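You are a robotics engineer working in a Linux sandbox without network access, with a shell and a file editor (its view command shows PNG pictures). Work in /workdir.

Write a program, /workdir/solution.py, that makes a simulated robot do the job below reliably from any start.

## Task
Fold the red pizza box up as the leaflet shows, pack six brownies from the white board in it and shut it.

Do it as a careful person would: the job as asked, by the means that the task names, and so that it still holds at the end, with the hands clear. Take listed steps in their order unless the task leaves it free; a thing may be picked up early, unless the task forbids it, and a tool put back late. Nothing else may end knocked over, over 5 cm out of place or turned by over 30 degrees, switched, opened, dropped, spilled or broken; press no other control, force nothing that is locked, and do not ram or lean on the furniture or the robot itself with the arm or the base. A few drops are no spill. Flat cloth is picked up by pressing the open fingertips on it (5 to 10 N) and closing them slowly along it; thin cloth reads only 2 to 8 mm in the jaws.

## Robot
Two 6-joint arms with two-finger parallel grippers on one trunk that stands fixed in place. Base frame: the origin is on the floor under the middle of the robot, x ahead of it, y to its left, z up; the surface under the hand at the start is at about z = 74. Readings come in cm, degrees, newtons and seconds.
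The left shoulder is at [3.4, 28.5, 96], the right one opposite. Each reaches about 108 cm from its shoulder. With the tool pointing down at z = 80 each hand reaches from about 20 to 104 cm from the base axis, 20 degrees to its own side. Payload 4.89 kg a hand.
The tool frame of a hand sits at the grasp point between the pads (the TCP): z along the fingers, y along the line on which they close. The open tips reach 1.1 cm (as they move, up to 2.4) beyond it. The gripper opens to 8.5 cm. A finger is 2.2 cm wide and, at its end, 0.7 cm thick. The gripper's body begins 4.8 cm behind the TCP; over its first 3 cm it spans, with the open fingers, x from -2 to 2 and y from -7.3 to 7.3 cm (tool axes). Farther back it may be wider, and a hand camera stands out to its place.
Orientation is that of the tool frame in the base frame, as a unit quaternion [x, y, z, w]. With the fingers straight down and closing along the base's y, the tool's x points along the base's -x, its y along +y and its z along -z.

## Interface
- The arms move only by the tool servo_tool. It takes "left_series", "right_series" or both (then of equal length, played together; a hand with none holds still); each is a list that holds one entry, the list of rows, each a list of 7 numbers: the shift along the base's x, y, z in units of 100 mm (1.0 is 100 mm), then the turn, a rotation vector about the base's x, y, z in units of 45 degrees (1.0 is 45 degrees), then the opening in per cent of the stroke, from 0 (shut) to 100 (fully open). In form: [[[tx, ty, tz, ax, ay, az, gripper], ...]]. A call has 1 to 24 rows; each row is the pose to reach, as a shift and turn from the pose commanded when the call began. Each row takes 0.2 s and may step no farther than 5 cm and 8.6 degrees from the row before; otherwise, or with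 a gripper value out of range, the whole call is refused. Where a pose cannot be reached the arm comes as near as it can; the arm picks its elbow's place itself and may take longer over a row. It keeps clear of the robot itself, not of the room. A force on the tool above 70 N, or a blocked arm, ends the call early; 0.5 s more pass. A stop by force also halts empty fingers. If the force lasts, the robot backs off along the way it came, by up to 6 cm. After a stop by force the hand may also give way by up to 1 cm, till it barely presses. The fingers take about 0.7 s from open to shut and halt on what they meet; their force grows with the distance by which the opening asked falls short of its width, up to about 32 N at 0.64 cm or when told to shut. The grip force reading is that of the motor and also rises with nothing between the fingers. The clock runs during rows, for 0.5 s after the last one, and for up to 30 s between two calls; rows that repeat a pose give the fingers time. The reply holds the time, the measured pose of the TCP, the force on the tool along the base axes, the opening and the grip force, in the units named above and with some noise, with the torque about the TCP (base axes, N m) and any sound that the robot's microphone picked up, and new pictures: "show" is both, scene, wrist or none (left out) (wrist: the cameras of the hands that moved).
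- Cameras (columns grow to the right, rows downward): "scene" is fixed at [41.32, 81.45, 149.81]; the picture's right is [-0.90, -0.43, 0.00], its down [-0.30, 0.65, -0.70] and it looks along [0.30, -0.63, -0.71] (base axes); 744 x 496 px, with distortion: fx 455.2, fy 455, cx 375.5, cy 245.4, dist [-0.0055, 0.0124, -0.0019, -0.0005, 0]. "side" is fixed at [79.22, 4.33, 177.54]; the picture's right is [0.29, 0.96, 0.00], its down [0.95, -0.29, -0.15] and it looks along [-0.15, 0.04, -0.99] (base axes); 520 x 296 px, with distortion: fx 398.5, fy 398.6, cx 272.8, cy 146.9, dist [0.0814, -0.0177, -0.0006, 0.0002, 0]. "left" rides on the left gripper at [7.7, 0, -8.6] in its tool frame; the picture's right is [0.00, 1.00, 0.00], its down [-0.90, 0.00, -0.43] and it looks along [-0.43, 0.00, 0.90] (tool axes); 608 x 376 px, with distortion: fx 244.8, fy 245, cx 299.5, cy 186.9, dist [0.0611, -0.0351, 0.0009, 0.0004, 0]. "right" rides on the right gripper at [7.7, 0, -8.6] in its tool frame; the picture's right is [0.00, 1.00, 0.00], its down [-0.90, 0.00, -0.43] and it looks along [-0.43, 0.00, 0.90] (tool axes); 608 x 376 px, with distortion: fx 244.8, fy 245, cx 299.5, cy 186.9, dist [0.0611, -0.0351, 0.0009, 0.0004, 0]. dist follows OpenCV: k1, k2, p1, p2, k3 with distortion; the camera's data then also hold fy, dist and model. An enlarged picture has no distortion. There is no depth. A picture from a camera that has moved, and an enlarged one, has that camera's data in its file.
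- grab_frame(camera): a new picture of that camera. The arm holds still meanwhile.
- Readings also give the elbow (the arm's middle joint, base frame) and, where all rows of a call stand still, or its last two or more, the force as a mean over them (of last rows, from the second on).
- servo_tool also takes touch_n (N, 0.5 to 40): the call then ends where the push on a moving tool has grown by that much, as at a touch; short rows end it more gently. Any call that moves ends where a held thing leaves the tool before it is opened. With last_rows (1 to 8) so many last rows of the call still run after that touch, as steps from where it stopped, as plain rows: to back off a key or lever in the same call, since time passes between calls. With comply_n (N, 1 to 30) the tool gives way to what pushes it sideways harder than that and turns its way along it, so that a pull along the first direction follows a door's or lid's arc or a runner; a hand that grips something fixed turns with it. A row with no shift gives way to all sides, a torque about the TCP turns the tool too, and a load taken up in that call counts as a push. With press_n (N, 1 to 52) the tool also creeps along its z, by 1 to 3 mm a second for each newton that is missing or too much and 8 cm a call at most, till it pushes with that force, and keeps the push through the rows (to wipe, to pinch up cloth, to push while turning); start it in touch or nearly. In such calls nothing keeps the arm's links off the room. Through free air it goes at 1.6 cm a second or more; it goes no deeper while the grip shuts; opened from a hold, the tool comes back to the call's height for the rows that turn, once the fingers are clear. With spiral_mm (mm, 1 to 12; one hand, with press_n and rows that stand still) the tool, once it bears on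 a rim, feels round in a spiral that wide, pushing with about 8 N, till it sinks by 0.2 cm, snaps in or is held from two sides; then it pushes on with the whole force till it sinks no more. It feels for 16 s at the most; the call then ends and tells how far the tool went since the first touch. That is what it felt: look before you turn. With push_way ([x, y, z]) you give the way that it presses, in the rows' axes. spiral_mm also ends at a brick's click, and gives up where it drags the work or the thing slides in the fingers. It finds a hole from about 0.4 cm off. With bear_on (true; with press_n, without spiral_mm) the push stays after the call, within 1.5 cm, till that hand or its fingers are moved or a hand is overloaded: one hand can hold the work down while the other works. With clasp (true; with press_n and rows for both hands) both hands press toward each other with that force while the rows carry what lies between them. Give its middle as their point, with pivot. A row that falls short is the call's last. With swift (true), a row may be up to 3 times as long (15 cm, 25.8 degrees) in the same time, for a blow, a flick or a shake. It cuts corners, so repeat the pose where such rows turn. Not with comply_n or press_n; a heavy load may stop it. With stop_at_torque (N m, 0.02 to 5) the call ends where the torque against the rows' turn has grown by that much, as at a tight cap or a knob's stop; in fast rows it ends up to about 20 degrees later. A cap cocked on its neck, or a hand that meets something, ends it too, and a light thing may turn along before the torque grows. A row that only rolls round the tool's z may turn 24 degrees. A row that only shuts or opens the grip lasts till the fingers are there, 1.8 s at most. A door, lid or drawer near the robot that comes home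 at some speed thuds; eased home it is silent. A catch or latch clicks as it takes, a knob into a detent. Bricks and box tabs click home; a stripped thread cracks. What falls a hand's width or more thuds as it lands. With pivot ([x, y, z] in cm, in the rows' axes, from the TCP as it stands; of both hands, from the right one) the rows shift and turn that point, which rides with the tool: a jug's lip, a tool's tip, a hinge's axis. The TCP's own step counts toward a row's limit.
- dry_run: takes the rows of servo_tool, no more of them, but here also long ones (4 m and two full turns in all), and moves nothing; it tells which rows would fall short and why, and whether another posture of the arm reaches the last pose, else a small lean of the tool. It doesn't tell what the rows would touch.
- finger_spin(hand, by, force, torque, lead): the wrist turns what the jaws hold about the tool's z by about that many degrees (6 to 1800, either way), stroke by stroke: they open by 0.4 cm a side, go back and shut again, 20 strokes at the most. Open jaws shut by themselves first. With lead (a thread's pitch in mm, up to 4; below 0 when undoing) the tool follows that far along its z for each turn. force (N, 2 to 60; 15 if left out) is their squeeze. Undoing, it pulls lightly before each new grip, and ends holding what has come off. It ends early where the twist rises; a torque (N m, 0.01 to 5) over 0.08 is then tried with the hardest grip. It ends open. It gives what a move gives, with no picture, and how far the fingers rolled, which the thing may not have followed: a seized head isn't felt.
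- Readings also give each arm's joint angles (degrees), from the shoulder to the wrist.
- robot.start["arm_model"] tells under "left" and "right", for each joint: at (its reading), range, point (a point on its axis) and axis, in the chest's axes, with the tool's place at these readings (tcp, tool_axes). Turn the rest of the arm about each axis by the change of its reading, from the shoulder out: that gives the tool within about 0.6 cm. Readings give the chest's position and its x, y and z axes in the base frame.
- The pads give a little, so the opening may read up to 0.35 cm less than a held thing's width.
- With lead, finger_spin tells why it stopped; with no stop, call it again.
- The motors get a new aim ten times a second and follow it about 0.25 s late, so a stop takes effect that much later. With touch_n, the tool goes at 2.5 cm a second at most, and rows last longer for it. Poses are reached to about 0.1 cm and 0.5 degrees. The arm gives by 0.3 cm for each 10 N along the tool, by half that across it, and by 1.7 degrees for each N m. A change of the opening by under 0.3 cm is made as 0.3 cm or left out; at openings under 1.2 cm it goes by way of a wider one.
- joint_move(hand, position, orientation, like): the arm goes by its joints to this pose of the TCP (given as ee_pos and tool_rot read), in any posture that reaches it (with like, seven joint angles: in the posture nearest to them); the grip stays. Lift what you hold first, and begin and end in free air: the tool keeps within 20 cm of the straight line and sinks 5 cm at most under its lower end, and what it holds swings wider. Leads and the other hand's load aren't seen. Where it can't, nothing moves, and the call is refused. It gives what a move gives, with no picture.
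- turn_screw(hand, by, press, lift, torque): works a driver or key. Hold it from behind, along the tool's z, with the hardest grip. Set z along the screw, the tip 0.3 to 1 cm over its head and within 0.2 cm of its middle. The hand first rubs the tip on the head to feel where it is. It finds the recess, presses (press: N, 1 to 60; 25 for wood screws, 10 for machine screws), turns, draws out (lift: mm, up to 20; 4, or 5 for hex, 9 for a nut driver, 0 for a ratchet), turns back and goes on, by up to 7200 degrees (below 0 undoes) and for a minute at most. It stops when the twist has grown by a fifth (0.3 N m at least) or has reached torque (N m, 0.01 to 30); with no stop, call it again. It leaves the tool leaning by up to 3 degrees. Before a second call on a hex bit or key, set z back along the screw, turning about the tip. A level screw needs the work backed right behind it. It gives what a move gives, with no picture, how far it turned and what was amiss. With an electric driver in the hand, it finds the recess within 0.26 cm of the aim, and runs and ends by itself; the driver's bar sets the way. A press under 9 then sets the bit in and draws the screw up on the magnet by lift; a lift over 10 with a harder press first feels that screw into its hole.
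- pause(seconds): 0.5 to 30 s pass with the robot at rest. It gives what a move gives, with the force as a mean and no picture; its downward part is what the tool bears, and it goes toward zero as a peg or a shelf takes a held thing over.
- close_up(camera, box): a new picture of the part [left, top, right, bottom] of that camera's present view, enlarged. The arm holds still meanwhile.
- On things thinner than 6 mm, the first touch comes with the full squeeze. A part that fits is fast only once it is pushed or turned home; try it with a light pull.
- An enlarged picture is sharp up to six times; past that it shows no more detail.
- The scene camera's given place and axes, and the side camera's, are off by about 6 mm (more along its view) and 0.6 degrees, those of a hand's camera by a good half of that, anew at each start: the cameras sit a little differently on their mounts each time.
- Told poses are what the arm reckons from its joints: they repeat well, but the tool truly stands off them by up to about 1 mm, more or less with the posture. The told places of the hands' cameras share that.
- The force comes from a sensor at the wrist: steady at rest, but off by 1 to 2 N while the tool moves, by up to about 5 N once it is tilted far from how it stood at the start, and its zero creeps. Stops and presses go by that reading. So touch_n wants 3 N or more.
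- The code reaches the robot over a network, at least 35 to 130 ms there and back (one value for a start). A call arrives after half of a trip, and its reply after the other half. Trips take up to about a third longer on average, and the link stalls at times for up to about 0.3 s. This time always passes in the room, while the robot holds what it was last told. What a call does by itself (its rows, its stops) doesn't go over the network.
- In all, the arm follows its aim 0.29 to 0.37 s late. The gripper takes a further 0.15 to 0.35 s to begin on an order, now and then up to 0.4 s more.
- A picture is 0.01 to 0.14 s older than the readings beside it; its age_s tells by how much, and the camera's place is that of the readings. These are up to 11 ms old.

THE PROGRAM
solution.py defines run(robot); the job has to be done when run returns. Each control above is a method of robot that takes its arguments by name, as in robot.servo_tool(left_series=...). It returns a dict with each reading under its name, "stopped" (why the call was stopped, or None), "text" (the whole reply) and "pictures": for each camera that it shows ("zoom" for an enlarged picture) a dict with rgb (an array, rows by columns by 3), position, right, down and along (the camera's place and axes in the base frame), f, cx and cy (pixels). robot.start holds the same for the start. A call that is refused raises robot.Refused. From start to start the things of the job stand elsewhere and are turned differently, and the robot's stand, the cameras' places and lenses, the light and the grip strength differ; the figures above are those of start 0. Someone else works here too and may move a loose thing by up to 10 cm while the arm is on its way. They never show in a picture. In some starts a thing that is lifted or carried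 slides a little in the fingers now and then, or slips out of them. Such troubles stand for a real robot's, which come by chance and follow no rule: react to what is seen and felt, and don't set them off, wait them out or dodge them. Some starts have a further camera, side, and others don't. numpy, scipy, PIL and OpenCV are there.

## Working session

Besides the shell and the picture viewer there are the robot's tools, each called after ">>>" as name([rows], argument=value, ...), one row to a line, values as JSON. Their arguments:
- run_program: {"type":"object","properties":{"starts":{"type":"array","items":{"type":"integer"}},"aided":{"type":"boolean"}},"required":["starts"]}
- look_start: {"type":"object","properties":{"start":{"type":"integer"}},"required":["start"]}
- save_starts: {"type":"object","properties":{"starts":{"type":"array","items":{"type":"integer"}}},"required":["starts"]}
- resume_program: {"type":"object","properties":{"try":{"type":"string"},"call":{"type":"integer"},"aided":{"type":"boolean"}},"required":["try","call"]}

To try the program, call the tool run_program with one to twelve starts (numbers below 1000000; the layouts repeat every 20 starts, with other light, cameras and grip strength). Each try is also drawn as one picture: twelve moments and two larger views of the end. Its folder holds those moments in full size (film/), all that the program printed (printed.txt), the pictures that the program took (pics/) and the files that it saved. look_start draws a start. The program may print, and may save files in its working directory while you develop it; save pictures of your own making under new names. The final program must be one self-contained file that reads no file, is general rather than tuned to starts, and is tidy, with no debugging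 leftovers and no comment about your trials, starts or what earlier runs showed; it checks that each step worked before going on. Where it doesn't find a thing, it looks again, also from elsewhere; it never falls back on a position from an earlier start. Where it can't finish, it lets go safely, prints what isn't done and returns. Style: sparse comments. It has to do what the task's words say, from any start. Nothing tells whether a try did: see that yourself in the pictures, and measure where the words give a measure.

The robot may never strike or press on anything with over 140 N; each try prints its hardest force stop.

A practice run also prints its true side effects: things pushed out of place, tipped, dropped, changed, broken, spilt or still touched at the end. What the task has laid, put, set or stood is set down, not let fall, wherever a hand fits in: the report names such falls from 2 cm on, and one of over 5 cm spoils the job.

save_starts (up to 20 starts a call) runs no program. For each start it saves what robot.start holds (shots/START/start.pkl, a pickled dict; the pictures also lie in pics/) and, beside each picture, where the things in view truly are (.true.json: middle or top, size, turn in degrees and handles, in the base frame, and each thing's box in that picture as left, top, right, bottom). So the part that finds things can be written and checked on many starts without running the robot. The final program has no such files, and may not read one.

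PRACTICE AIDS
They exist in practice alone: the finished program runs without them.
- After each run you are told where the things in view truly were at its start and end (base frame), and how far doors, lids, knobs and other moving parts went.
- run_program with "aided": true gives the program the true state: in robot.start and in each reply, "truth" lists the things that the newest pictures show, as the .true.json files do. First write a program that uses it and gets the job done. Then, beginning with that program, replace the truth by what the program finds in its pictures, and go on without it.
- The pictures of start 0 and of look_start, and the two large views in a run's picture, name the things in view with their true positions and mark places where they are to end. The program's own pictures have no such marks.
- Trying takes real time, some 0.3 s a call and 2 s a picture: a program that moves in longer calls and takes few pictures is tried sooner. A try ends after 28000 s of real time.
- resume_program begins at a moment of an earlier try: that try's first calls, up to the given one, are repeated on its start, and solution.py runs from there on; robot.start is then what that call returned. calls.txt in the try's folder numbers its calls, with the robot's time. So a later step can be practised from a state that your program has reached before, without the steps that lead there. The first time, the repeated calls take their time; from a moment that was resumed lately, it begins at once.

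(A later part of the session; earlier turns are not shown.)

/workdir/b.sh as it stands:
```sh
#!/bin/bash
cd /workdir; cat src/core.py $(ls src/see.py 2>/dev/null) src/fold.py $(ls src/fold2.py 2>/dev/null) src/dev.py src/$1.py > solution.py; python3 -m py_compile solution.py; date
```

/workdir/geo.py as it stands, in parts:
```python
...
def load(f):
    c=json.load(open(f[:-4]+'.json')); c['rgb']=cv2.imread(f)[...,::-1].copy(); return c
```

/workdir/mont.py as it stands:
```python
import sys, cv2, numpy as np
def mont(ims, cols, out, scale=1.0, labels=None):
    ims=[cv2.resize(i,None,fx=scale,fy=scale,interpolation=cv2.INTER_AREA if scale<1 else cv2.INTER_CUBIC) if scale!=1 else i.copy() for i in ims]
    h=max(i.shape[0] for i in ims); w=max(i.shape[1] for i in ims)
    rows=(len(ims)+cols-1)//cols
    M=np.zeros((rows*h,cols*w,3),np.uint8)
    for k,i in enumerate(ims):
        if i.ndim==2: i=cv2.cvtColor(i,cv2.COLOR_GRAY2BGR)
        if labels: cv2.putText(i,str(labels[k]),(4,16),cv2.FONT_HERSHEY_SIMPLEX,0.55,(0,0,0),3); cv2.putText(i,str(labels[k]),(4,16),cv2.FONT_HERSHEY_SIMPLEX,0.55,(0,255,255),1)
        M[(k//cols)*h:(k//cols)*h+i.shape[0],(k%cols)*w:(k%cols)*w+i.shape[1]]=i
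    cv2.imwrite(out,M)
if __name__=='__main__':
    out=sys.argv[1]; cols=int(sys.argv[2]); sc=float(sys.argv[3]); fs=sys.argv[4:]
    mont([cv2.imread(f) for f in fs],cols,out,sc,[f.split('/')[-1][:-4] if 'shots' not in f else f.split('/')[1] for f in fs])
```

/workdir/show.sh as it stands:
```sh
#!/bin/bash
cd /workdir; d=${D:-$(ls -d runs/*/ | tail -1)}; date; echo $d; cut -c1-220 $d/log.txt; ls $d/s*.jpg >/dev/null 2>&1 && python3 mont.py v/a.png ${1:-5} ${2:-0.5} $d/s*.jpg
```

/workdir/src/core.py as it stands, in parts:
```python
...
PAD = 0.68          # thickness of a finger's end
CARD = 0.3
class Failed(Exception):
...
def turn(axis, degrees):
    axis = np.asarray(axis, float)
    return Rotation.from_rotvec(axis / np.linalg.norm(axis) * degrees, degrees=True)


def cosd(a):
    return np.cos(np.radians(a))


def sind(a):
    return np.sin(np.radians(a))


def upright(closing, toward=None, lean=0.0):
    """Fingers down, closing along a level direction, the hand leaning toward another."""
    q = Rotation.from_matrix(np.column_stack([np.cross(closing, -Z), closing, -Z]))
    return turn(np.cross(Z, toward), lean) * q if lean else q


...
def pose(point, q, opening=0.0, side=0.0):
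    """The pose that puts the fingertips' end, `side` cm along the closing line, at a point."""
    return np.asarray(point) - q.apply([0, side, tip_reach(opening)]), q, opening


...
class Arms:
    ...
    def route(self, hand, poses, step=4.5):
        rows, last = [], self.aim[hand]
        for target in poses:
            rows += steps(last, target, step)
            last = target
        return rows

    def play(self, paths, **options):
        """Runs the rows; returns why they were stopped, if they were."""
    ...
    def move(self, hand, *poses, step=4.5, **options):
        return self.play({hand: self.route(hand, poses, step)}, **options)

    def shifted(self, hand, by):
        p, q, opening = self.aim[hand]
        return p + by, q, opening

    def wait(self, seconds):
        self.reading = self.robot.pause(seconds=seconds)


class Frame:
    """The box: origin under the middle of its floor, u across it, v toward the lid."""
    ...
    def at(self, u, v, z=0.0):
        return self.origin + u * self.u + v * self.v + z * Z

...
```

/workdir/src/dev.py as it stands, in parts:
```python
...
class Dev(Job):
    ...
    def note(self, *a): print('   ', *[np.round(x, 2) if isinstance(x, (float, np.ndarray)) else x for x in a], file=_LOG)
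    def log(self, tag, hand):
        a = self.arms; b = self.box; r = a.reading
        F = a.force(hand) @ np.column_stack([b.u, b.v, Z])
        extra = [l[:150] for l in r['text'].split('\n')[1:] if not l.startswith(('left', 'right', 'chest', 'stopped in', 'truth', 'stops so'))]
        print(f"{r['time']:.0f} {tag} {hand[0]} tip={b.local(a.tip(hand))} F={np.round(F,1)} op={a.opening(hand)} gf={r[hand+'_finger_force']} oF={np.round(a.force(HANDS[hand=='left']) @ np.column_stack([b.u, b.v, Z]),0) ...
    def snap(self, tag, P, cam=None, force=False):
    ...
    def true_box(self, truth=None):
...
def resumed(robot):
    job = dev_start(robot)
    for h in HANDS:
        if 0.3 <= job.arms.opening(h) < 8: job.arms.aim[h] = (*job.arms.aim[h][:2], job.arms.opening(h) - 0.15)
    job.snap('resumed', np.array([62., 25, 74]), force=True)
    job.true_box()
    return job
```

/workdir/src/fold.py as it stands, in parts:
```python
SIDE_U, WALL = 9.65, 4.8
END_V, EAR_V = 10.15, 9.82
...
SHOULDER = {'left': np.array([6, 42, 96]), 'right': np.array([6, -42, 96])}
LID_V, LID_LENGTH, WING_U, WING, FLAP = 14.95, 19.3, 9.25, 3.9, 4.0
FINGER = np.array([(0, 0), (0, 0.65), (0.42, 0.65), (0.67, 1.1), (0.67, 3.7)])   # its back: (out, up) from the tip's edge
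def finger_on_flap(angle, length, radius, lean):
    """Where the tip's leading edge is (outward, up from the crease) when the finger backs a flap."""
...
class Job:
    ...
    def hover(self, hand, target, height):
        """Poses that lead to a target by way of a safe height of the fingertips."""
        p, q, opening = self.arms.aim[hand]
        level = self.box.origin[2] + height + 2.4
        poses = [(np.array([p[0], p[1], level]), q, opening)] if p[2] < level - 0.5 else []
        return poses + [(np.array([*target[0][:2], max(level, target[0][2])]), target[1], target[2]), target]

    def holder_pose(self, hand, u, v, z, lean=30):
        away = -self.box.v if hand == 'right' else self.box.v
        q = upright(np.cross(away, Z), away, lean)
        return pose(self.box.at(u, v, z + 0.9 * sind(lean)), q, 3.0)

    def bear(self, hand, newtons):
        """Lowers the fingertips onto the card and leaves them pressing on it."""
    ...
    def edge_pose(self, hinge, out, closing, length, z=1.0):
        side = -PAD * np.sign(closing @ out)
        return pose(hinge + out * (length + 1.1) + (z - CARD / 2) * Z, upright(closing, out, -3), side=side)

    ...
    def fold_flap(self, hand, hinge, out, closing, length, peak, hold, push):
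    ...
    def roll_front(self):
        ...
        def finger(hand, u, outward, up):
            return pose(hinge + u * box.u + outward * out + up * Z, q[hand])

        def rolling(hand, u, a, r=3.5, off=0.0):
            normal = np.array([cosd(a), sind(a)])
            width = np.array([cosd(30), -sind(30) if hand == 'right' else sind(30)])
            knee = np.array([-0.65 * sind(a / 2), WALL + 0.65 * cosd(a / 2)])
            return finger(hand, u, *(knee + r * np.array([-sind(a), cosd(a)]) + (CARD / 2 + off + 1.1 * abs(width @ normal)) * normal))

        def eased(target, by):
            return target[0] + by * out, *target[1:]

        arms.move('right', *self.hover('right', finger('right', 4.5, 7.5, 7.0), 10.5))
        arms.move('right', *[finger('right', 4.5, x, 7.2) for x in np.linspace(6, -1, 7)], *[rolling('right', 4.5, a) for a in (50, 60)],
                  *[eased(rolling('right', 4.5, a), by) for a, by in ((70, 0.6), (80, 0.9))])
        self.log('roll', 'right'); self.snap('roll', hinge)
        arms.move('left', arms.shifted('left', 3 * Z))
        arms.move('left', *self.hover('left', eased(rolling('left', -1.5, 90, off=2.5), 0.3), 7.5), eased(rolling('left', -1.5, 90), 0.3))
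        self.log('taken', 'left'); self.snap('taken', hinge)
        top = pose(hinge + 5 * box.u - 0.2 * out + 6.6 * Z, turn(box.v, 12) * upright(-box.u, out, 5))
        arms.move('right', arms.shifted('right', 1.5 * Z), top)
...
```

View /workdir/v/a.png

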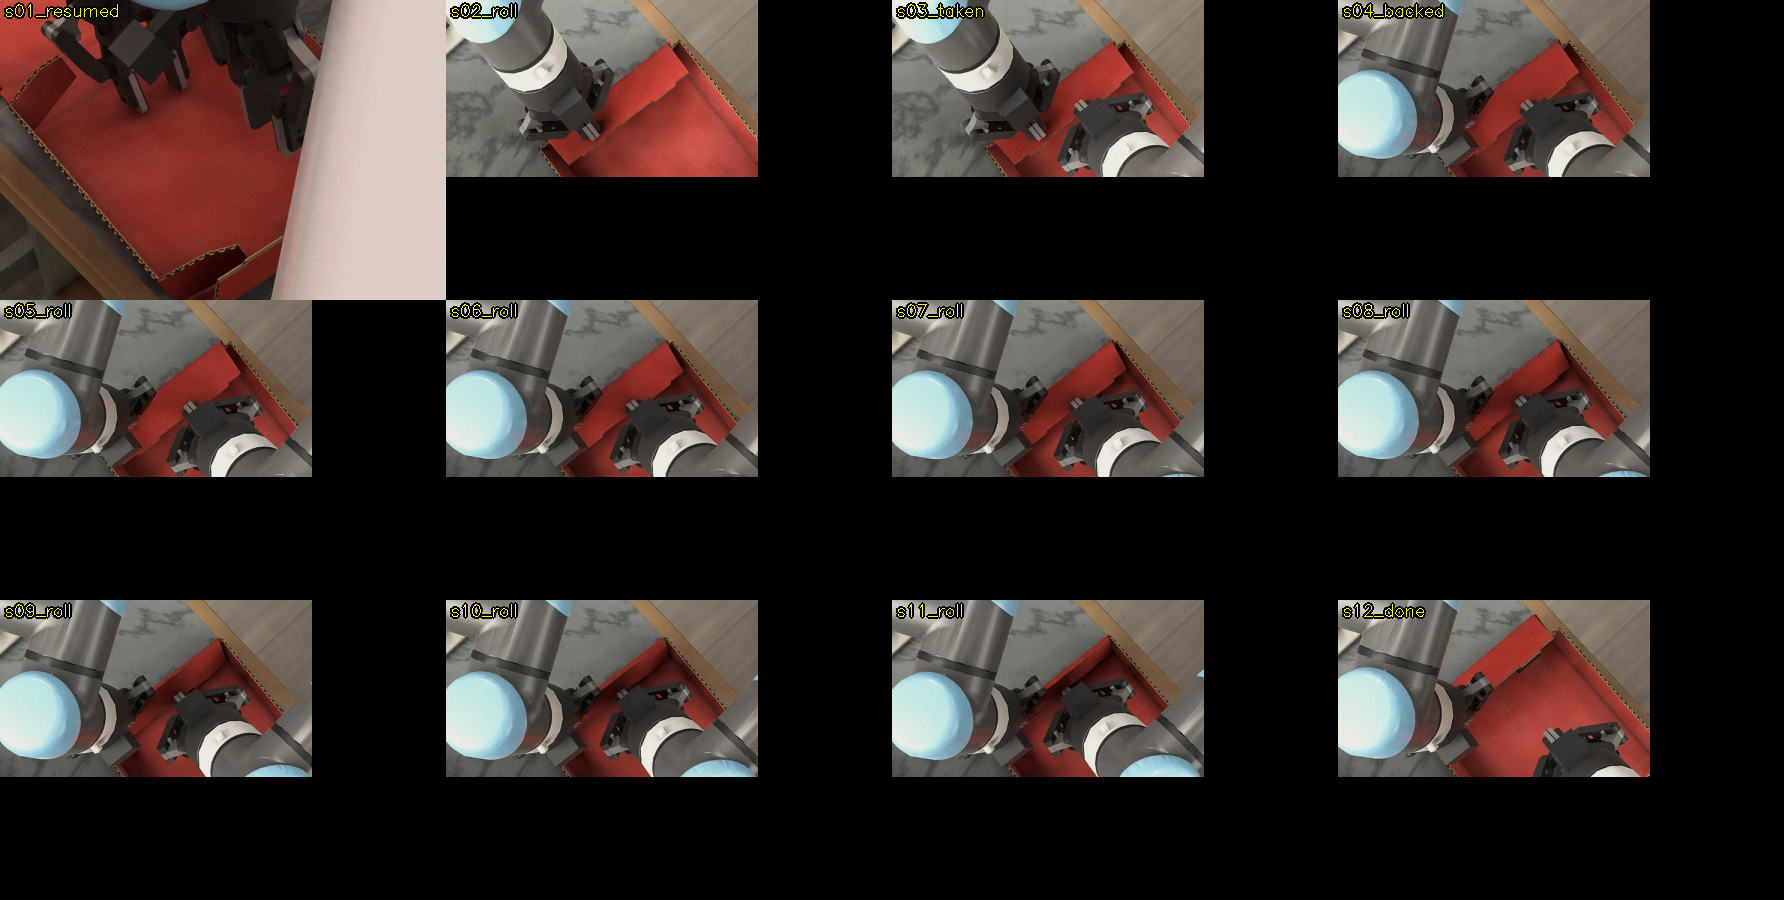

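```bash
cd /workdir; python3 - <<'E'
import json,glob
f=sorted(glob.glob('shots/11/pics/*.true.json'))
print(f)
seen=set()
for g in f:
    d=json.load(open(g))
    L=d if isinstance(d,list) else d.get('things',d)
    for t in L:
        if t['name'] not in seen and ('red' in t['name'] or 'cake' in t['name']):
            seen.add(t['name']); print({k:v for k,v in t.items() if k!='box'})
E
cat runs/024_start11/printed.txt | tail -20; tail -30 runs/024_start11/calls.txt | cut -c1-200; cat runs/023_start11/log.txt | cut -c1-200
```

```text
['shots/11/pics/000_left.true.json', 'shots/11/pics/000_right.true.json', 'shots/11/pics/000_scene.true.json', 'shots/11/pics/000_side.true.json']
{'name': 'red pizza box', 'centre': [62.8, 26.2, 74.1], 'size': [19.3, 20.3, 0.3], 'yaw': -5.0, 'tilt': 0, 'foot_top_z': [74.0, 74.3]}
{'name': 'red pizza box inside', 'top': [62.8, 26.4, 74.3], 'size': [16.6, 16.6], 'yaw': -5.0}
{'name': 'red pizza box left front ear', 'centre': [49.8, 14.4, 74.1], 'handles': [[50.6, 12.1, 74.1]], 'moves': 'turns', 'axis': [-1.0, 0.08, 0.0], 'pivot': [49.9, 17.3, 74.1], 'now': -0.0, 'shut_open': [90.0, 0.0]}
{'name': 'red pizza box left side', 'centre': [50.8, 27.1, 74.1], 'moves': 'turns', 'axis': [0.08, 1.0, 0.0], 'pivot': [53.2, 26.9, 74.1], 'now': 0.0, 'shut_open': [90.0, 0.0]}
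{'name': 'red pizza box front wall', 'centre': [61.8, 13.6, 74.1], 'moves': 'turns', 'axis': [-1.0, 0.08, 0.0], 'pivot': [62.0, 16.1, 74.1], 'now': -0.0, 'shut_open': [90.0, 0.0]}
{'name': 'red pizza box wall top', 'centre': [61.6, 10.9, 74.1], 'moves': 'turns', 'axis': [-1.0, 0.08, 0.0], 'pivot': [61.6, 11.3, 74.1], 'now': -0.0, 'shut_open': [90.0, 0.0]}
56 119.3 s servo_tool
57 119.4 s grab_frame
58 119.6 s close_up
59 122.9 s servo_tool
60 125.8 s servo_tool
61 125.8 s grab_frame
62 126.0 s close_up
63 127.4 s servo_tool
64 129.5 s servo_tool
65 129.6 s close_up
66 131.3 s servo_tool
67 132.8 s servo_tool
68 134.7 s servo_tool
69 134.8 s close_up
70 135.9 s servo_tool
71 136.0 s close_up
72 137.1 s servo_tool
73 137.2 s close_up
74 138.3 s servo_tool
75 138.4 s close_up
76 139.5 s servo_tool
77 139.6 s close_up
78 140.7 s servo_tool
79 140.9 s close_up
80 142.0 s servo_tool
81 142.2 s close_up
82 143.2 s servo_tool
83 143.3 s close_up
84 144.8 s servo_tool
85 144.9 s close_up
    [1] resumed: LB=75 RB=76 IN=30 FW=45 LS=73 RS=73 LF=75 [([63.1, 26.2, 74.1], -5.0, 0)]
    box [63.1 26.2 74. ] -4.7
125 roll r tip=[ 4.53 -6.86  7.48] F=[-0.9 -2.2  3. ] op=0.0 gf=23.1 oF=[-1.  2. 29.] 
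    [2] roll: IN=46 TOP=11 RF=98 LB=75 RB=76 FW=92 RS=74 [([63.1, 26.2, 74.1], -5.0, 0)]
126 roll r tip=[ 4.54 -7.15  7.32] F=[-2.2 -0.8  6.3] op=0.0 gf=22.2 oF=[-2.  2. 29.] 
    [3] roll: IN=53 TOP=13 RF=93 LB=75 FW=88 RB=76 RS=74 [([63.1, 26.2, 74.1], -5.0, 0)]
128 roll r tip=[ 4.54 -7.14  7.1 ] F=[-1.5 -0.5  9.3] op=0.0 gf=23.4 oF=[-2.  3. 29.] 
    [4] roll: IN=58 TOP=13 RF=92 FW=87 LB=75 RB=76 RS=75 [([63.1, 26.2, 74.1], -5.0, 0)]
128 roll r tip=[ 4.51 -7.09  6.98] F=[-2.5 -0.4 15. ] op=0.0 gf=23.2 oF=[-2.  3. 29.] 
    [5] roll: IN=62 TOP=14 RF=93 FW=87 LB=75 RB=76 RS=75 [([63.1, 26.2, 74.1], -5.0, 0)]
132 taken l tip=[-1.5  -6.44  6.66] F=[-3.   1.7 14.2] op=0.0 gf=23.0 oF=[-1. -1.  1.] 
    [6] taken: IN=76 TOP=9 RF=89 FW=86 LF=90 RS=77 LS=76 LB=75 [([63.1, 26.2, 74.1], -5.0, 0)]
134 backed r tip=[ -1.47 -11.61   3.33] F=[-0.5 -3.4  1.5] op=0.0 gf=23.1 oF=[-1.  2.  5.] 
    [7] backed: TOP=13 FW=85 IN=78 LF=89 RF=88 LS=78 RS=78 LB=75 [([63.1, 26.2, 74.1], -5.0, 0)]
135 roll l tip=[-1.44 -6.33  4.92] F=[-0.5  4.   7.8] op=0.0 gf=22.8 oF=[-2. -3.  2.] 
    [8] roll: TOP=13 IN=94 FW=88 LF=91 RF=91 LS=82 RS=81 LB=75 [([63.2, 26.0, 74.1], -5.0, 0)]
136 roll l tip=[-1.43 -6.78  3.52] F=[-0.8  3.8  4.8] op=0.0 gf=23.0 oF=[-1. -3.  1.] 
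    [9] roll: TOP=15 IN=107 FW=89 LF=90 RF=90 LS=82 RS=82 LB=75 [([63.2, 25.9, 74.1], -5.0, 0)]
138 roll l tip=[-1.42 -6.95  3.23] F=[-4.3  7.4 13.9] op=0.0 gf=23.2 oF=[-0. -4.  1.] 
    [10] roll: TOP=18 IN=110 FW=89 LF=90 RF=90 LS=83 RS=83 LB=75 [([63.2, 25.8, 74.1], -5.0, 0)]
139 roll l tip=[-1.37 -7.3   2.89] F=[-3.8 13.1 18.7] op=0.0 gf=23.1 oF=[-0. -7.  1.] 
    [11] roll: TOP=23 IN=113 FW=89 LF=90 RF=90 LS=84 RS=84 LB=75 [([63.2, 25.7, 74.1], -5.0, 0)]
140 roll l tip=[-1.3  -7.69  2.49] F=[-5.6 13.5 21.2] op=0.0 gf=23.4 oF=[-0. -9.  1.] 
    [12] roll: TOP=32 IN=114 FW=89 LF=90 RF=90 LS=85 RS=85 LB=75 [([63.3, 25.6, 74.1], -5.0, 0)]
142 roll l tip=[-1.28 -8.39  1.95] F=[-0.7 16.6 16.7] op=0.0 gf=23.2 oF=[ -1. -12.   1.] 
    [13] roll: TOP=46 IN=116 FW=90 LF=90 RF=90 LS=87 RS=87 LB=75 [([63.3, 25.5, 74.1], -5.0, 0)]
142 clasp r tip=[ -1.42 -11.53   3.34] F=[ -2.8 -12.4   1.7] op=0.0 gf=23.1 oF=[ 1. 10.  2.] 
    [14] clasp: IN=122 TOP=53 FW=91 LF=90 RF=90 LS=88 RS=88 LB=75 [([63.3, 25.8, 74.1], -5.0, 0)]
144 drag l tip=[-1.37 -8.8   1.17] F=[-1.4 12.8  6.7] op=0.0 gf=22.8 oF=[ -2. -12.   1.] 
    [15] drag: IN=121 TOP=58 FW=91 LF=90 RF=90 LS=88 RS=88 LB=75 [([63.3, 25.8, 74.1], -5.0, 0)]
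144 drag l tip=[-1.31 -8.9   0.82] F=[-0.3 16.7  9.4] op=0.0 gf=23.2 oF=[ -2. -14.   1.] 
    [16] drag: IN=120 TOP=60 FW=90 LF=90 RF=90 LS=88 RS=88 LB=75 [([63.3, 25.8, 74.1], -5.0, 0)]
    [17] done: IN=70 TOP=29 FW=51 LF=78 LS=78 RF=78 RS=78 LB=75 [([63.2, 25.3, 74.2], -5.0, 0)]
```

```bash
cd /workdir; python3 - <<'E'
s=open('src/fold.py').read()
i=s.index("        arms.move('right', *self.hover('right', finger('right', 4.5, 7.5, 7.0), 10.5))")
s=s[:i]+'''        def astride(opening, back, up=2.4):
            return pose(hinge - 5 * box.u + back * out + up * Z, upright(box.v, -box.u, 12), opening, -opening / 2)

        arms.move('right', *self.hover('right', finger('right', -3.5, 7.5, 7.0), 10.5))
        arms.move('right', *[finger('right', -3.5, x, 7.2) for x in np.linspace(6, -1, 7)], *[rolling('right', -3.5, a) for a in (50, 60)],
                  *[eased(rolling('right', -3.5, a), by) for a, by in ((70, 0.6), (80, 0.9))])
        self.log('roll', 'right'); self.snap('roll', hinge)
        arms.move('left', arms.shifted('left', 3 * Z))
        arms.move('left', *self.hover('left', eased(rolling('left', 5, 90, off=2.5), 0.3), 7.5), eased(rolling('left', 5, 90), 0.3))
        self.log('taken', 'left'); self.snap('taken', hinge)
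        arms.move('right', arms.shifted('right', 1.5 * Z), finger('right', -6, -1, 9), astride(8.0, 1.5, 8.5), astride(8.0, 1.3), astride(8.0, 0.4))
        self.log('backed', 'right'); self.snap('backed', hinge)
        for part in ((100, 110, 120, 128), (136, 144, 152, 160, 168)):
            arms.move('left', *[eased(rolling('left', 5, a, r=3.2), 0.3) for a in part])
            self.log('roll', 'left'); self.snap('roll', hinge); self.log('   back', 'right')
        arms.move('right', *[astride(o, 0.3) for o in np.linspace(7.5, 1.0, 16)], *[(*astride(1.0, 0.3)[:2], 0.0)] * 4)
        self.log('pinched', 'right'); self.snap('pinched', hinge)
        top = pose(hinge + 5 * box.u - 0.6 * out + 6.4 * Z, upright(box.v, box.u, 10))
        arms.move('left', finger('left', 5, -3.5, 3.5), finger('left', 6, -3.5, 8), (top[0] + 1.5 * Z, *top[1:]), top)
        self.log('over', 'left'); self.snap('over', hinge)
        self.bear('left', 25)
        self.snap('pressed', hinge)
        arms.play({'left': [arms.aim['left']] * 8}, press_n=48, bear_on=True, push_way=[0, 0, -1])
        self.log('pressed', 'left'); self.snap('pressed', hinge)
        arms.play({'right': [arms.aim['right']] * 8}, press_n=25, push_way=[0, 0, -1])
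        self.log('pressed', 'right'); self.snap('pressed', hinge)
        arms.move('left', arms.shifted('left', 4 * Z))
        self.log('off', 'left'); self.snap('off', hinge)
        arms.move('right', *[astride(4, 2)] * 4, astride(4, 2, 8))
        self.log('off', 'right'); self.snap('done', hinge)
'''
open('src/fold.py','w').write(s)
E
./b.sh m2
```

```text
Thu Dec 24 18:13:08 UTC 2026
```

>>> resume_program(try="020_start11", call=56, aided=true)

```text
start 11: the program ran to its end; ended at 147 s after 21 calls; force stops 0; side effects: cake box front is still touched; cake box inner is still touched; picture: runs/025_start11/film.png
truly, at the start (base frame, cm): red pizza box middle [62.8, 26.2, 74.1], turned -5.0 degrees; brownie middle [57.7, -6.5, 76.2], turned 89.0 degrees; red pizza box inside top [62.8, 26.4, 74.3], turned -5.0 degrees; brownie middle [57.7, -14.5, 76.2], turned 86.0 degrees; brownie middle [65.7, -6.5, 76.2], turned 93.0 degrees; brownie middle [65.7, -14.5, 76.2], turned 96.0 degrees; brownie middle [73.7, -14.4, 76.2], turned 87.0 degrees; brownie middle [73.7, -6.4, 76.2], turned 94.0 degrees; skinning box front clip middle [67.0, -30.1, 74.6], turned to 0.0 degrees (shut 0.0, open 90.0); skinning box right clip middle [56.7, -37.5, 74.6], turned to 0.0 degrees (shut 0.0, open 90.0); skinning box lid middle [67.0, -37.5, 75.7], turned -180.0 degrees; red pizza box left front ear middle [49.8, 14.4, 74.1], turned to -0.0 degrees (shut 90.0, open 0.0); red pizza box left side middle [50.8, 27.1, 74.1], turned to 0.0 degrees (shut 90.0, open 0.0); skinning box back clip middle [67.0, -44.8, 74.6], turned to 0.0 degrees (shut 0.0, open 90.0); red pizza box front wall middle [61.8, 13.6, 74.1], turned to -0.0 degrees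 (shut 90.0, open 0.0); red pizza box wall top middle [61.6, 10.9, 74.1], turned to -0.0 degrees (shut 90.0, open 0.0)
truly, at the end (base frame, cm): red pizza box middle [62.8, 26.1, 74.2], turned -5.0 degrees; brownie middle [57.7, -6.5, 76.2], turned 89.0 degrees; red pizza box inside top [62.8, 26.2, 74.4], turned -5.0 degrees; brownie middle [57.7, -14.5, 76.2], turned 86.0 degrees; brownie middle [65.7, -6.5, 76.2], turned 93.0 degrees; brownie middle [65.7, -14.5, 76.2], turned 96.0 degrees; brownie middle [73.7, -14.4, 76.2], turned 87.0 degrees; brownie middle [73.7, -6.4, 76.2], turned 94.0 degrees; red pizza box left front ear middle [55.2, 16.8, 76.7], turned to 90.0 degrees (shut 90.0, open 0.0); red pizza box wall top middle [62.0, 16.2, 79.1], turned to 58.0 degrees (shut 90.0, open 0.0); red pizza box inner wall middle [62.0, 16.5, 76.9], turned to 121.3 degrees (shut 90.0, open 0.0); red pizza box front wall middle [62.0, 15.9, 76.6], turned to 90.6 degrees (shut 90.0, open 0.0); red pizza box right front ear middle [68.8, 15.7, 76.7], turned to 90.0 degrees (shut 90.0, open 0.0); red pizza box left side middle [53.1, 26.8, 76.7], turned to 87.7 degrees (shut 90.0, open 0.0); red pizza box right side middle [72.5, 25.3, 76.7], turned to 87.7 degrees (shut 90.0, open 0.0); red pizza box right back ear middle [70.7, 35.9, 76.8], turned to 75.5 degrees (shut 90.0, open 0.0)
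truly, parts that move: skinning box front clip turns from 0 (shut) to 90 (open) degrees: 0 at the start, 0 to 0 on the way, 0 at the end; skinning box right clip turns from 0 (shut) to 90 (open) degrees: 0 at the start, 0 to 0 on the way, 0 at the end; red pizza box left front ear turns from 90 (shut) to 0 (open) degrees: -0 at the start, -0 to 93.5 on the way, 90 at the end; red pizza box left side turns from 90 (shut) to 0 (open) degrees: 0 at the start, 0 to 87.7 on the way, 87.7 at the end; skinning box back clip turns from 0 (shut) to 90 (open) degrees: 0 at the start, 0 to 0 on the way, 0 at the end; red pizza box front wall turns from 90 (shut) to 0 (open) degrees: -0 at the start, -0 to 90.6 on the way, 90.6 at the end; red pizza box wall top turns from 90 (shut) to 0 (open) degrees: -0 at the start, -0 to 58 on the way, 58 at the end; red pizza box back wall turns from 90 (shut) to 0 (open) degrees: 0.3 at the start, 0.3 to 0.3 on the way, 0.3 at the end
```

```bash
cd /workdir; ./show.sh 4 0.6; cat runs/025_start11/printed.txt | tail
```

```text
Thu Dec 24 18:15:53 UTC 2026
runs/025_start11/
    [1] resumed: LB=75 RB=76 IN=30 FW=45 LS=73 RS=73 LF=75 [([63.1, 26.2, 74.1], -5.0, 0)]
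    box [63.1 26.2 74. ] -4.7
126 roll r tip=[-3.47 -7.16  7.02] F=[-2.5 -0.1 10.4] op=0.0 gf=23.1 oF=[-2.  3. 29.] 
    [2] roll: IN=59 TOP=13 LF=94 FW=88 LB=75 RB=76 RF=93 [([63.1, 26.2, 74.1], -5.0, 0)]
130 taken l tip=[ 5.08 -6.38  6.84] F=[-3.6  2.1 17.8] op=0.0 gf=23.0 oF=[-1. -1.  1.] 
    [3] taken: IN=77 TOP=7 LF=91 FW=87 RF=90 RS=76 LS=76 RB=76 [([63.1, 26.2, 74.1], -5.0, 0)]
134 backed r tip=[-4.96 -6.66  2.56] F=[-0.7 -1.5 -0.8] op=8.08 gf=0.7 oF=[1. 2. 2.] 
    [4] backed: LF=88 IN=80 FW=84 TOP=14 RF=88 LS=78 RS=78 RB=76 [([63.2, 26.2, 74.1], -6.0, 0)]
135 roll l tip=[ 5.03 -7.12  3.68] F=[-1.8  1.8  6.9] op=0.0 gf=23.3 oF=[-0. -1.  0.] 
    [5] roll: LF=90 IN=103 RF=90 FW=89 TOP=15 RS=82 LS=82 RB=76 [([63.4, 25.6, 74.1], -8.0, 0)]
135    back r tip=[-4.95 -6.66  2.58] F=[-0.5 -1.4  0. ] op=8.08 gf=0.8 oF=[-2.  2.  7.] 
137 roll l tip=[ 5.15 -7.92  3.05] F=[-2.7  7.2 22. ] op=0.0 gf=22.9 oF=[ 0. -2. -0.] 
    [6] roll: LF=90 RF=90 IN=109 TOP=21 FW=89 RS=83 LS=83 RB=76 [([63.9, 25.3, 74.1], -11.0, 0)]
137    back r tip=[-4.96 -6.68  2.59] F=[ 0.3 -2.3 -0.3] op=8.08 gf=1.0 oF=[-3.  7. 22.] 
143 pinched r tip=[ -4.98 -10.04   2.55] F=[-0.2 -0.5  0.1] op=1.08 gf=22.2 oF=[-0. -0.  0.] 
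    [7] pinched: LF=90 RF=90 TOP=52 IN=123 FW=91 RS=87 LS=87 RB=76 [([62.7, 26.0, 74.2], -4.0, 0)]
146 over l tip=[ 5.61 -8.43  7.94] F=[-0.6  0.7  0.4] op=0.0 gf=25.0 oF=[ 0. -0. -1.] 
    [8] over: LF=90 IN=121 FW=91 RF=90 LS=88 RS=88 RB=76 LB=75 [([62.8, 26.0, 74.2], -5.0, 1)]
    FAILED no card under the holding hand
    [9] failed: LF=90 IN=121 FW=91 RF=90 LS=88 RS=88 RB=76 LB=75 [([62.8, 26.1, 74.2], -5.0, 1)]
```

View /workdir/v/a.png

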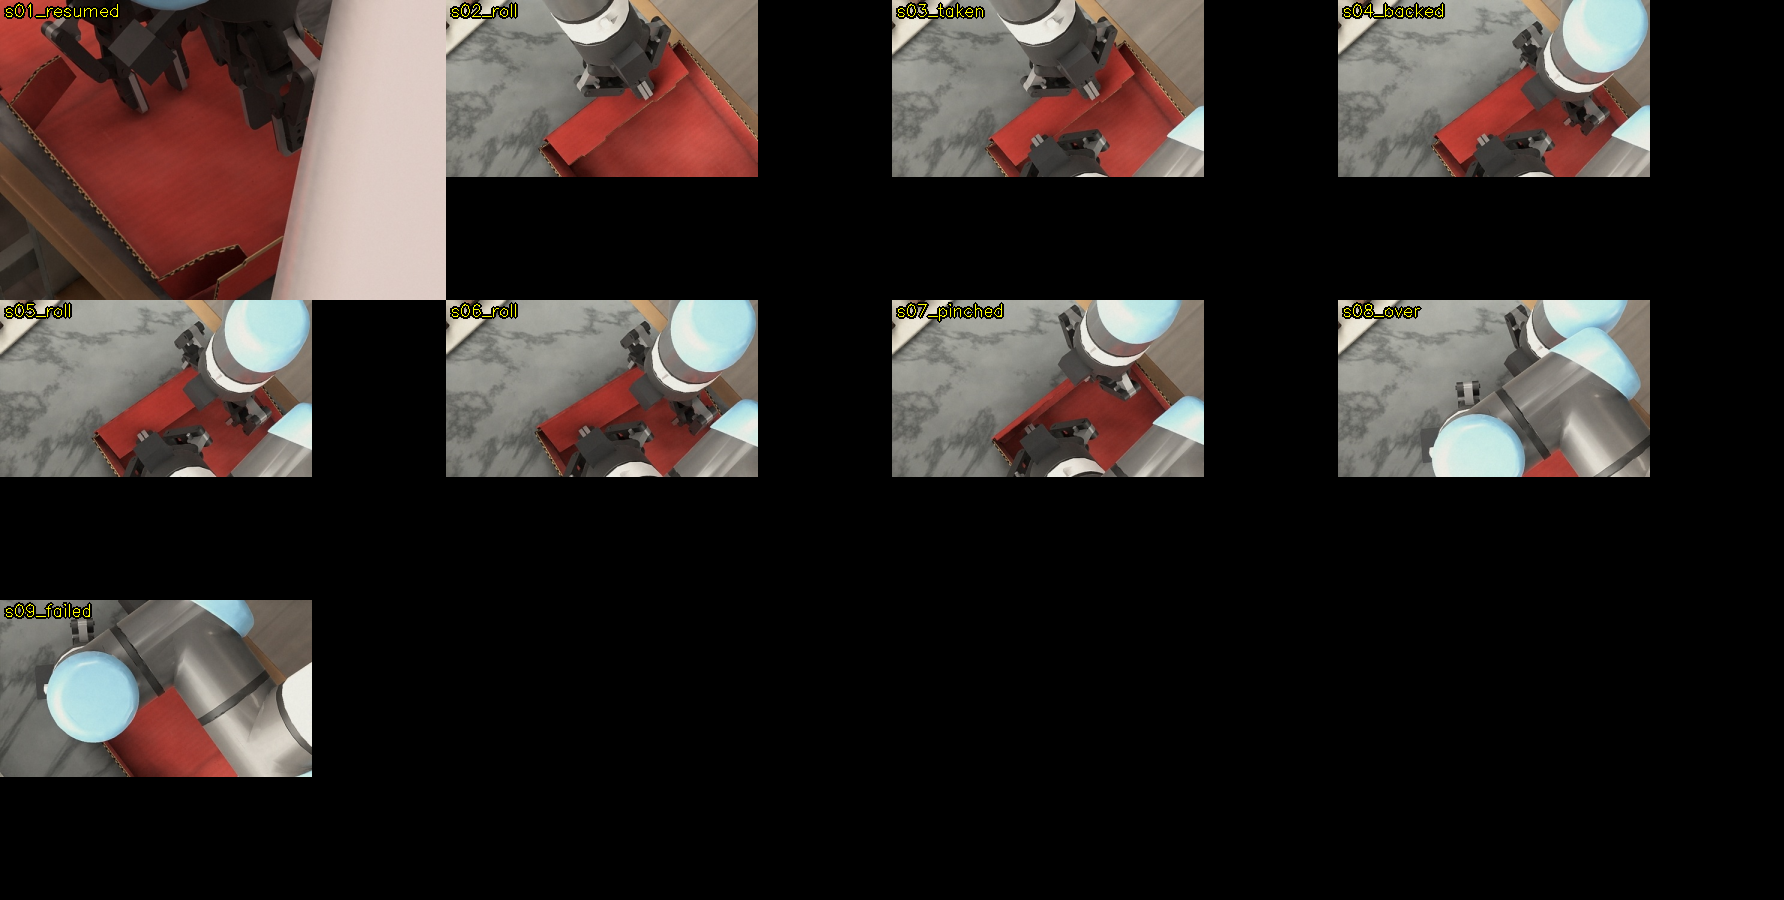

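```bash
cd /workdir; tail -22 runs/025_start11/calls.txt; cat > src/m2.py <<'E'

def run(robot):
    job = resumed(robot); job.cam = 'side'; job.half = 20
    self = job; arms, box = job.arms, job.box
    arms.aim['right'] = (*arms.aim['right'][:2], 0.0)
    hinge, out = box.at(0, -END_V, CARD / 2), -box.v
    ql = upright(box.u, out, -30)
    def finger(u, outward, up, q=ql):
        return pose(hinge + u * box.u + outward * out + up * Z, q)
    try:
        arms.move('left', finger(5, -4.5, 3.5), finger(6, -4.5, 8))
        self.log('left off', 'left'); self.snap('off', hinge)
        arms.play({'right': [arms.aim['right']] * 10}, press_n=25, bear_on=True, push_way=[0, 0, -1])
        self.log('pressed', 'right'); self.snap('pressed', hinge)
        qt = upright(box.u, out, -15)
        arms.move('left', finger(6, -0.5, 8, qt), finger(6, -0.5, 6.4, qt))
        self.log('over', 'left'); self.snap('over', hinge)
        self.bear('left', 25)
        self.snap('pressed', hinge)
        arms.play({'left': [arms.aim['left']] * 8}, press_n=48, bear_on=True, push_way=[0, 0, -1])
        self.log('pressed', 'left'); self.snap('pressed', hinge)
        arms.move('left', arms.shifted('left', 4 * Z))
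        self.log('off', 'left'); self.snap('off', hinge)
        p, q, _ = arms.aim['right']
        arms.move('right', *[(p + 1 * Z, q, 4)] * 4, (p + 7 * Z, q, 4))
        self.log('off', 'right'); self.snap('done', hinge)
    except Failed as e:
        job.note('FAILED', str(e)); job.snap('failed', job.box.at(0, 0))
E
./b.sh m2
```

```text
56 119.3 s servo_tool
57 119.4 s grab_frame
58 119.6 s close_up
59 122.9 s servo_tool
60 125.8 s servo_tool
61 125.8 s grab_frame
62 126.0 s close_up
63 127.4 s servo_tool
64 129.5 s servo_tool
65 129.6 s close_up
66 133.7 s servo_tool
67 133.8 s close_up
68 135.2 s servo_tool
69 135.3 s close_up
70 137.0 s servo_tool
71 137.1 s close_up
72 142.8 s servo_tool
73 142.9 s close_up
74 145.8 s servo_tool
75 145.9 s close_up
76 146.8 s servo_tool
77 146.9 s close_up
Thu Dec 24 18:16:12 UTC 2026
```

>>> resume_program(try="025_start11", call=72, aided=true)

```text
start 11: the program ran to its end; ended at 158 s after 18 calls; force stops 0; side effects: none; picture: runs/026_start11/film.png
truly, at the start (base frame, cm): red pizza box middle [62.8, 26.2, 74.1], turned -5.0 degrees; brownie middle [57.7, -6.5, 76.2], turned 89.0 degrees; red pizza box inside top [62.8, 26.4, 74.3], turned -5.0 degrees; brownie middle [57.7, -14.5, 76.2], turned 86.0 degrees; brownie middle [65.7, -6.5, 76.2], turned 93.0 degrees; brownie middle [65.7, -14.5, 76.2], turned 96.0 degrees; brownie middle [73.7, -14.4, 76.2], turned 87.0 degrees; brownie middle [73.7, -6.4, 76.2], turned 94.0 degrees; skinning box front clip middle [67.0, -30.1, 74.6], turned to 0.0 degrees (shut 0.0, open 90.0); skinning box right clip middle [56.7, -37.5, 74.6], turned to 0.0 degrees (shut 0.0, open 90.0); skinning box lid middle [67.0, -37.5, 75.7], turned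 -180.0 degrees; red pizza box left front ear middle [49.8, 14.4, 74.1], turned to -0.0 degrees (shut 90.0, open 0.0); red pizza box left side middle [50.8, 27.1, 74.1], turned to 0.0 degrees (shut 90.0, open 0.0); skinning box back clip middle [67.0, -44.8, 74.6], turned to 0.0 degrees (shut 0.0, open 90.0); red pizza box front wall middle [61.8, 13.6, 74.1], turned to -0.0 degrees (shut 90.0, open 0.0); red pizza box wall top middle [61.6, 10.9, 74.1], turned to -0.0 degrees (shut 90.0, open 0.0)
truly, at the end (base frame, cm): red pizza box middle [62.9, 26.1, 74.2], turned -5.0 degrees; brownie middle [57.7, -6.5, 76.2], turned 89.0 degrees; red pizza box inside top [62.9, 26.3, 74.3], turned -5.0 degrees; brownie middle [57.7, -14.5, 76.2], turned 86.0 degrees; brownie middle [65.7, -6.5, 76.2], turned 93.0 degrees; brownie middle [65.7, -14.5, 76.2], turned 96.0 degrees; brownie middle [73.7, -14.4, 76.2], turned 87.0 degrees; brownie middle [73.7, -6.4, 76.2], turned 94.0 degrees; red pizza box left front ear middle [55.3, 16.8, 76.6], turned to 89.6 degrees (shut 90.0, open 0.0); red pizza box wall top middle [62.1, 16.3, 79.0], turned to 88.3 degrees (shut 90.0, open 0.0); red pizza box right front ear middle [68.8, 15.7, 76.6], turned to 89.6 degrees (shut 90.0, open 0.0); red pizza box inner wall middle [62.1, 16.6, 76.6], turned to 90.8 degrees (shut 90.0, open 0.0); red pizza box front wall middle [62.0, 15.9, 76.6], turned to 89.4 degrees (shut 90.0, open 0.0); red pizza box right side middle [72.5, 25.3, 76.6], turned to 89.2 degrees (shut 90.0, open 0.0); red pizza box left side middle [53.2, 26.9, 76.6], turned to 89.2 degrees (shut 90.0, open 0.0); red pizza box right back ear middle [70.8, 36.0, 76.6], turned to 75.5 degrees (shut 90.0, open 0.0)
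truly, parts that move: skinning box front clip turns from 0 (shut) to 90 (open) degrees: 0 at the start, 0 to 0 on the way, 0 at the end; skinning box right clip turns from 0 (shut) to 90 (open) degrees: 0 at the start, 0 to 0 on the way, 0 at the end; red pizza box left front ear turns from 90 (shut) to 0 (open) degrees: -0 at the start, -0 to 93.5 on the way, 89.6 at the end; red pizza box left side turns from 90 (shut) to 0 (open) degrees: 0 at the start, 0 to 89.2 on the way, 89.2 at the end; skinning box back clip turns from 0 (shut) to 90 (open) degrees: 0 at the start, 0 to 0 on the way, 0 at the end; red pizza box front wall turns from 90 (shut) to 0 (open) degrees: -0 at the start, -0 to 90.6 on the way, 89.4 at the end; red pizza box wall top turns from 90 (shut) to 0 (open) degrees: -0 at the start, -0 to 90.1 on the way, 88.3 at the end; red pizza box back wall turns from 90 (shut) to 0 (open) degrees: 0.3 at the start, 0.3 to 0.3 on the way, 0.3 at the end
```

```bash
cd /workdir; ./show.sh 4 0.6
```

```text
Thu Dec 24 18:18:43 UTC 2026
runs/026_start11/
    [1] resumed: LF=90 RF=90 TOP=52 IN=123 FW=91 RS=87 LS=87 RB=76 [([62.7, 26.0, 74.2], -4.0, 0)]
    box [62.7 26.  74. ] -4.09
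144 left off l tip=[ 5.97 -5.67  8.2 ] F=[-0.4 -0.3 -0.3] op=0.0 gf=25.6 oF=[ 0. -0. -0.] 
    [2] off: LF=90 TOP=57 IN=122 FW=91 RF=90 RS=88 LS=88 RB=76 [([62.8, 26.1, 74.2], -5.0, 0)]
147 pressed r tip=[-4.66 -9.67  2.52] F=[-4.1 -5.9 25.2] op=0.92 gf=29.7 oF=[-0. -0. -0.] 
    [3] pressed: LF=90 TOP=59 IN=120 FW=90 RF=90 RS=88 LS=88 RB=76 [([62.8, 26.1, 74.2], -5.0, 0)]
149 over l tip=[ 6.03 -9.68  6.56] F=[-0.4 -0.   0. ] op=0.0 gf=24.9 oF=[-4. -6. 25.] 
    [4] over: LF=90 TOP=60 IN=120 FW=90 RF=90 LS=88 RS=88 LB=75 [([62.8, 26.1, 74.2], -5.0, 0)]
152 bear l tip=[ 5.97 -9.64  5.25] F=[ 0.5 -0.5 24.6] op=0.0 gf=23.1 oF=[-3. -5. 24.] 
    [5] pressed: LF=90 RF=90 TOP=61 IN=119 FW=90 LS=88 RS=88 RB=76 [([62.9, 26.1, 74.2], -5.0, 0)]
154 pressed l tip=[ 5.97 -9.58  4.99] F=[-4.3  1.1 39.4] op=0.0 gf=22.9 oF=[-0. -2. 22.]  heard: click, click
    [6] pressed: LF=90 RF=90 TOP=86 IN=95 FW=90 RS=89 LS=89 RB=76 [([62.9, 26.1, 74.2], -5.0, 1)]
156 off l tip=[ 5.78 -9.53  6.78] F=[-0.4 -0.3  0. ] op=0.0 gf=24.5 oF=[-4. -4. 26.] 
    [7] off: LF=90 TOP=90 IN=90 FW=90 RF=90 LS=89 RS=89 LB=75 [([62.9, 26.1, 74.2], -5.0, 0)]
158 off r tip=[-4.71 -9.72  5.45] F=[0.3 0.1 0. ] op=4.04 gf=0.0 oF=[0. 0. 0.] 
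    [8] done: LF=90 TOP=88 RF=90 IN=91 FW=89 RS=89 LS=89 RB=76 [([62.9, 26.1, 74.2], -5.0, 0)]
```

```bash
cd /workdir
python3 - <<'E'
s=open('src/fold.py').read()
i=s.index("        arms.move('right', *self.hover('right', finger('right', -3.5, 7.5, 7.0), 10.5))")
s=s[:i]+'''        arms.move('right', *self.hover('right', finger('right', -3.5, 7.5, 7.0), 10.5))
        arms.move('right', *[finger('right', -3.5, x, 7.2) for x in np.linspace(6, -1, 7)], *[rolling('right', -3.5, a) for a in (50, 60)],
                  *[eased(rolling('right', -3.5, a), by) for a, by in ((70, 0.6), (80, 0.9))])
        self.log('roll', 'right'); self.snap('roll', hinge)
        arms.move('left', arms.shifted('left', 3 * Z))
        arms.move('left', *self.hover('left', eased(rolling('left', 5, 90, off=2.5), 0.3), 7.5), eased(rolling('left', 5, 90), 0.3))
        self.log('taken', 'left'); self.snap('taken', hinge)
        arms.move('right', arms.shifted('right', 1.5 * Z), finger('right', -6, -1, 9), astride(8.0, 1.5, 8.5), astride(8.0, 1.3), astride(8.0, 0.3))
        arms.move('left', *[eased(rolling('left', 5, a, r=3.2), 0.3) for a in np.linspace(100, 150, 7)])
        self.log('roll', 'left'); self.snap('roll', hinge)
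        arms.move('right', *[astride(o, 0.3) for o in np.linspace(7.0, 1.0, 12)], *[(*astride(1.0, 0.2)[:2], 0.0)] * 3)
        self.log('pinched', 'right'); self.snap('pinched', hinge)
        above = pose(hinge + 6 * box.u - 0.5 * out + 6.4 * Z, upright(box.u, out, -15))
        arms.move('left', finger('left', 6, -5, 5), finger('left', 6, -4.5, 8), (above[0] + 1.5 * Z, *above[1:]), above)
        arms.move('left', arms.shifted('left', -1.8 * Z), step=0.45, touch_n=5)
        self.log('touch', 'left')
        for _ in range(3):
            arms.play({'left': [arms.aim['left']] * 6}, press_n=52, push_way=[0, 0, -1])
            self.log('pressed', 'left'); self.note(arms.reading.keys() - {'truth'} if 'click' in arms.reading['text'] else '')
            if 'click' in arms.reading['text']:
                break
        else:
            raise Failed('tabs')
        self.snap('pressed', hinge)
        arms.move('left', arms.shifted('left', 4 * Z), finger('left', 3, -12, 10))

    def drag(self, hand, goal):
        """Slides the box, held by a wall, to another place."""
        arms, box = self.arms, self.box
        p, q, opening = arms.aim[hand]
        swing = turn(Z, goal.yaw - box.yaw)
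        arms.move(hand, (goal.origin + swing.apply(p - box.origin), swing * q, opening), step=1.5)
        self.box = goal
        p, q, _ = arms.aim[hand]
        arms.move(hand, *[(p, q, 4.0)] * 4, (p + 5 * Z, q, 4.0))

    def fold_lid_flaps(self):
        arms, box = self.arms, self.box
        flaps = [(box.at(s * WING_U, 22.5, CARD / 2), s * box.u, box.u, WING, 160) for s in (-1, 1)]
        flaps.append((box.at(0, LID_V + LID_LENGTH, CARD / 2), box.v, box.v, FLAP, 165))
        for k, (hinge, out, closing, length, peak) in enumerate(flaps):
            paths = {'left': arms.route('left', self.hover('left', self.edge_pose(hinge, out, closing, length), 7))}
            arms.play(paths)
            if k == 0:
                arms.move('right', *self.hover('right', self.holder_pose('right', 0, 18, 1.2), 7))
                self.bear('right', 38)
            self.fold_flap('left', hinge, out, closing, length, peak, 4, 17)
            self.snap('wing', hinge)

    def lid_point(self, wall, lid, radius=LID_LENGTH):
        """A point of the lid, with the back wall and the lid at these angles to the table."""
        box = self.box
        return box.at(0, END_V + WALL * cosd(wall) + radius * cosd(lid), CARD / 2 + WALL * sind(wall) + radius * sind(lid))

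    def raise_lid(self):
        arms, box = self.arms, self.box

        def on_flap(a, opening=0.0, depth=1.3):
            lid = a + min(a / 4, 4)
            along = cosd(lid + 92) * box.v + sind(lid + 92) * Z
            return pose(self.lid_point(a, lid) + depth * along, upright(box.v, -box.v, lid + 2), opening)

        arms.move('right', arms.shifted('right', 3 * Z))
        arms.play({'right': arms.route('right', self.hover('right', self.holder_pose('right', 0, 3, 1.2, 35), 7)),
                   'left': arms.route('left', self.hover('left', on_flap(0, 4.0, 5.5), 6))})
        self.bear('right', 20)
        arms.move('left', on_flap(0, 4.0), on_flap(0, 2.5), on_flap(0, 1.0), *[on_flap(0)] * 3)
        self.log('flap held', 'left'); self.snap('flap held', self.lid_point(0, 0, 10))
        arms.move('left', *[on_flap(a) for a in np.linspace(0, 48, 11)[1:]], *[on_flap(48)] * 8)
        self.log('lid lifted', 'left'); self.snap('lid lifted', self.lid_point(45, 45, 10))
        arms.move('left', *[on_flap(a) for a in (42, 36, 30)], *[on_flap(30, 3.0)] * 4, on_flap(30, 3.0, 7))
        self.snap('lid left', self.lid_point(45, 45, 10))
        q = upright(box.v, box.v, 40)

        def behind(a, radius):
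            x, z = finger_on_flap(a, WALL + LID_LENGTH + 0.15, radius, 40)
            return pose(box.at(0, END_V + x, CARD / 2 + z), q, side=-PAD)

        arms.move('left', pose(box.at(0, 38, 19), q), pose(box.at(0, 37, 7), q), behind(18, 22))
        self.log('behind', 'left'); self.snap('behind', self.lid_point(45, 45, 10))
        arms.move('left', *[behind(a, np.interp(a, [45, 90], [22, 14])) for a in np.linspace(24, 94, 15)])
        self.log('lid up', 'left'); self.snap('lid up', self.lid_point(90, 90, 5))
        arms.wait(3)
        arms.move('left', *[behind(a, np.interp(a, [45, 90], [18, 14])) for a in np.linspace(90, 45, 8)])
        self.snap('lid rest', self.lid_point(60, 60, 5))
'''
s=s.replace('''        def eased(target, by):
            return target[0] + by * out, *target[1:]

        def astride''','''        def eased(target, by):
            return target[0] + by * out, *target[1:]

        def astride''')
s=s.replace("LID_V, LID_LENGTH, WING_U, WING, FLAP = 14.95, 19.3, 9.25, 3.9, 4.0","LID_V, LID_LENGTH, WING_U, WING, FLAP = 14.95, 19.35, 9.25, 3.95, 4.0")
open('src/fold.py','w').write(s)
E
grep -n "def astride" -A3 src/fold.py
cat > src/m2.py <<'E'

def run(robot):
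    job = resumed(robot); job.cam = 'side'; job.half = 20
    try:
        job.roll_front()
        b = job.box
        job.drag('right', Frame(61, 15.5, 0, 74))
        job.cam = 'scene'
        job.snap('dragged', job.box.at(0, 0)); job.true_box()
        job.fold_lid_flaps()
        job.true_box()
        job.raise_lid()
    except Failed as e:
        job.note('FAILED', str(e)); job.snap('failed', job.box.at(0, 0))
E
./b.sh m2; python3 - <<'E'
import json,glob
for g in glob.glob('/workdir/shots/11/pics/*.true.json'):
    d=json.load(open(g)); L=d if isinstance(d,list) else d.get('things',d)
    for t in L:
        if 'board' in t['name'] or 'shirt' in t['name'] or 'leaf' in t['name']: print({k:v for k,v in t.items() if k!='box'})
E
```

```text
195:        def astride(opening, back, up=2.4):
196-            return pose(hinge - 5 * box.u + back * out + up * Z, upright(box.v, -box.u, 12), opening, -opening / 2)
197-
198-        arms.move('right', *self.hover('right', finger('right', -3.5, 7.5, 7.0), 10.5))
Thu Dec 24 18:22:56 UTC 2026
```

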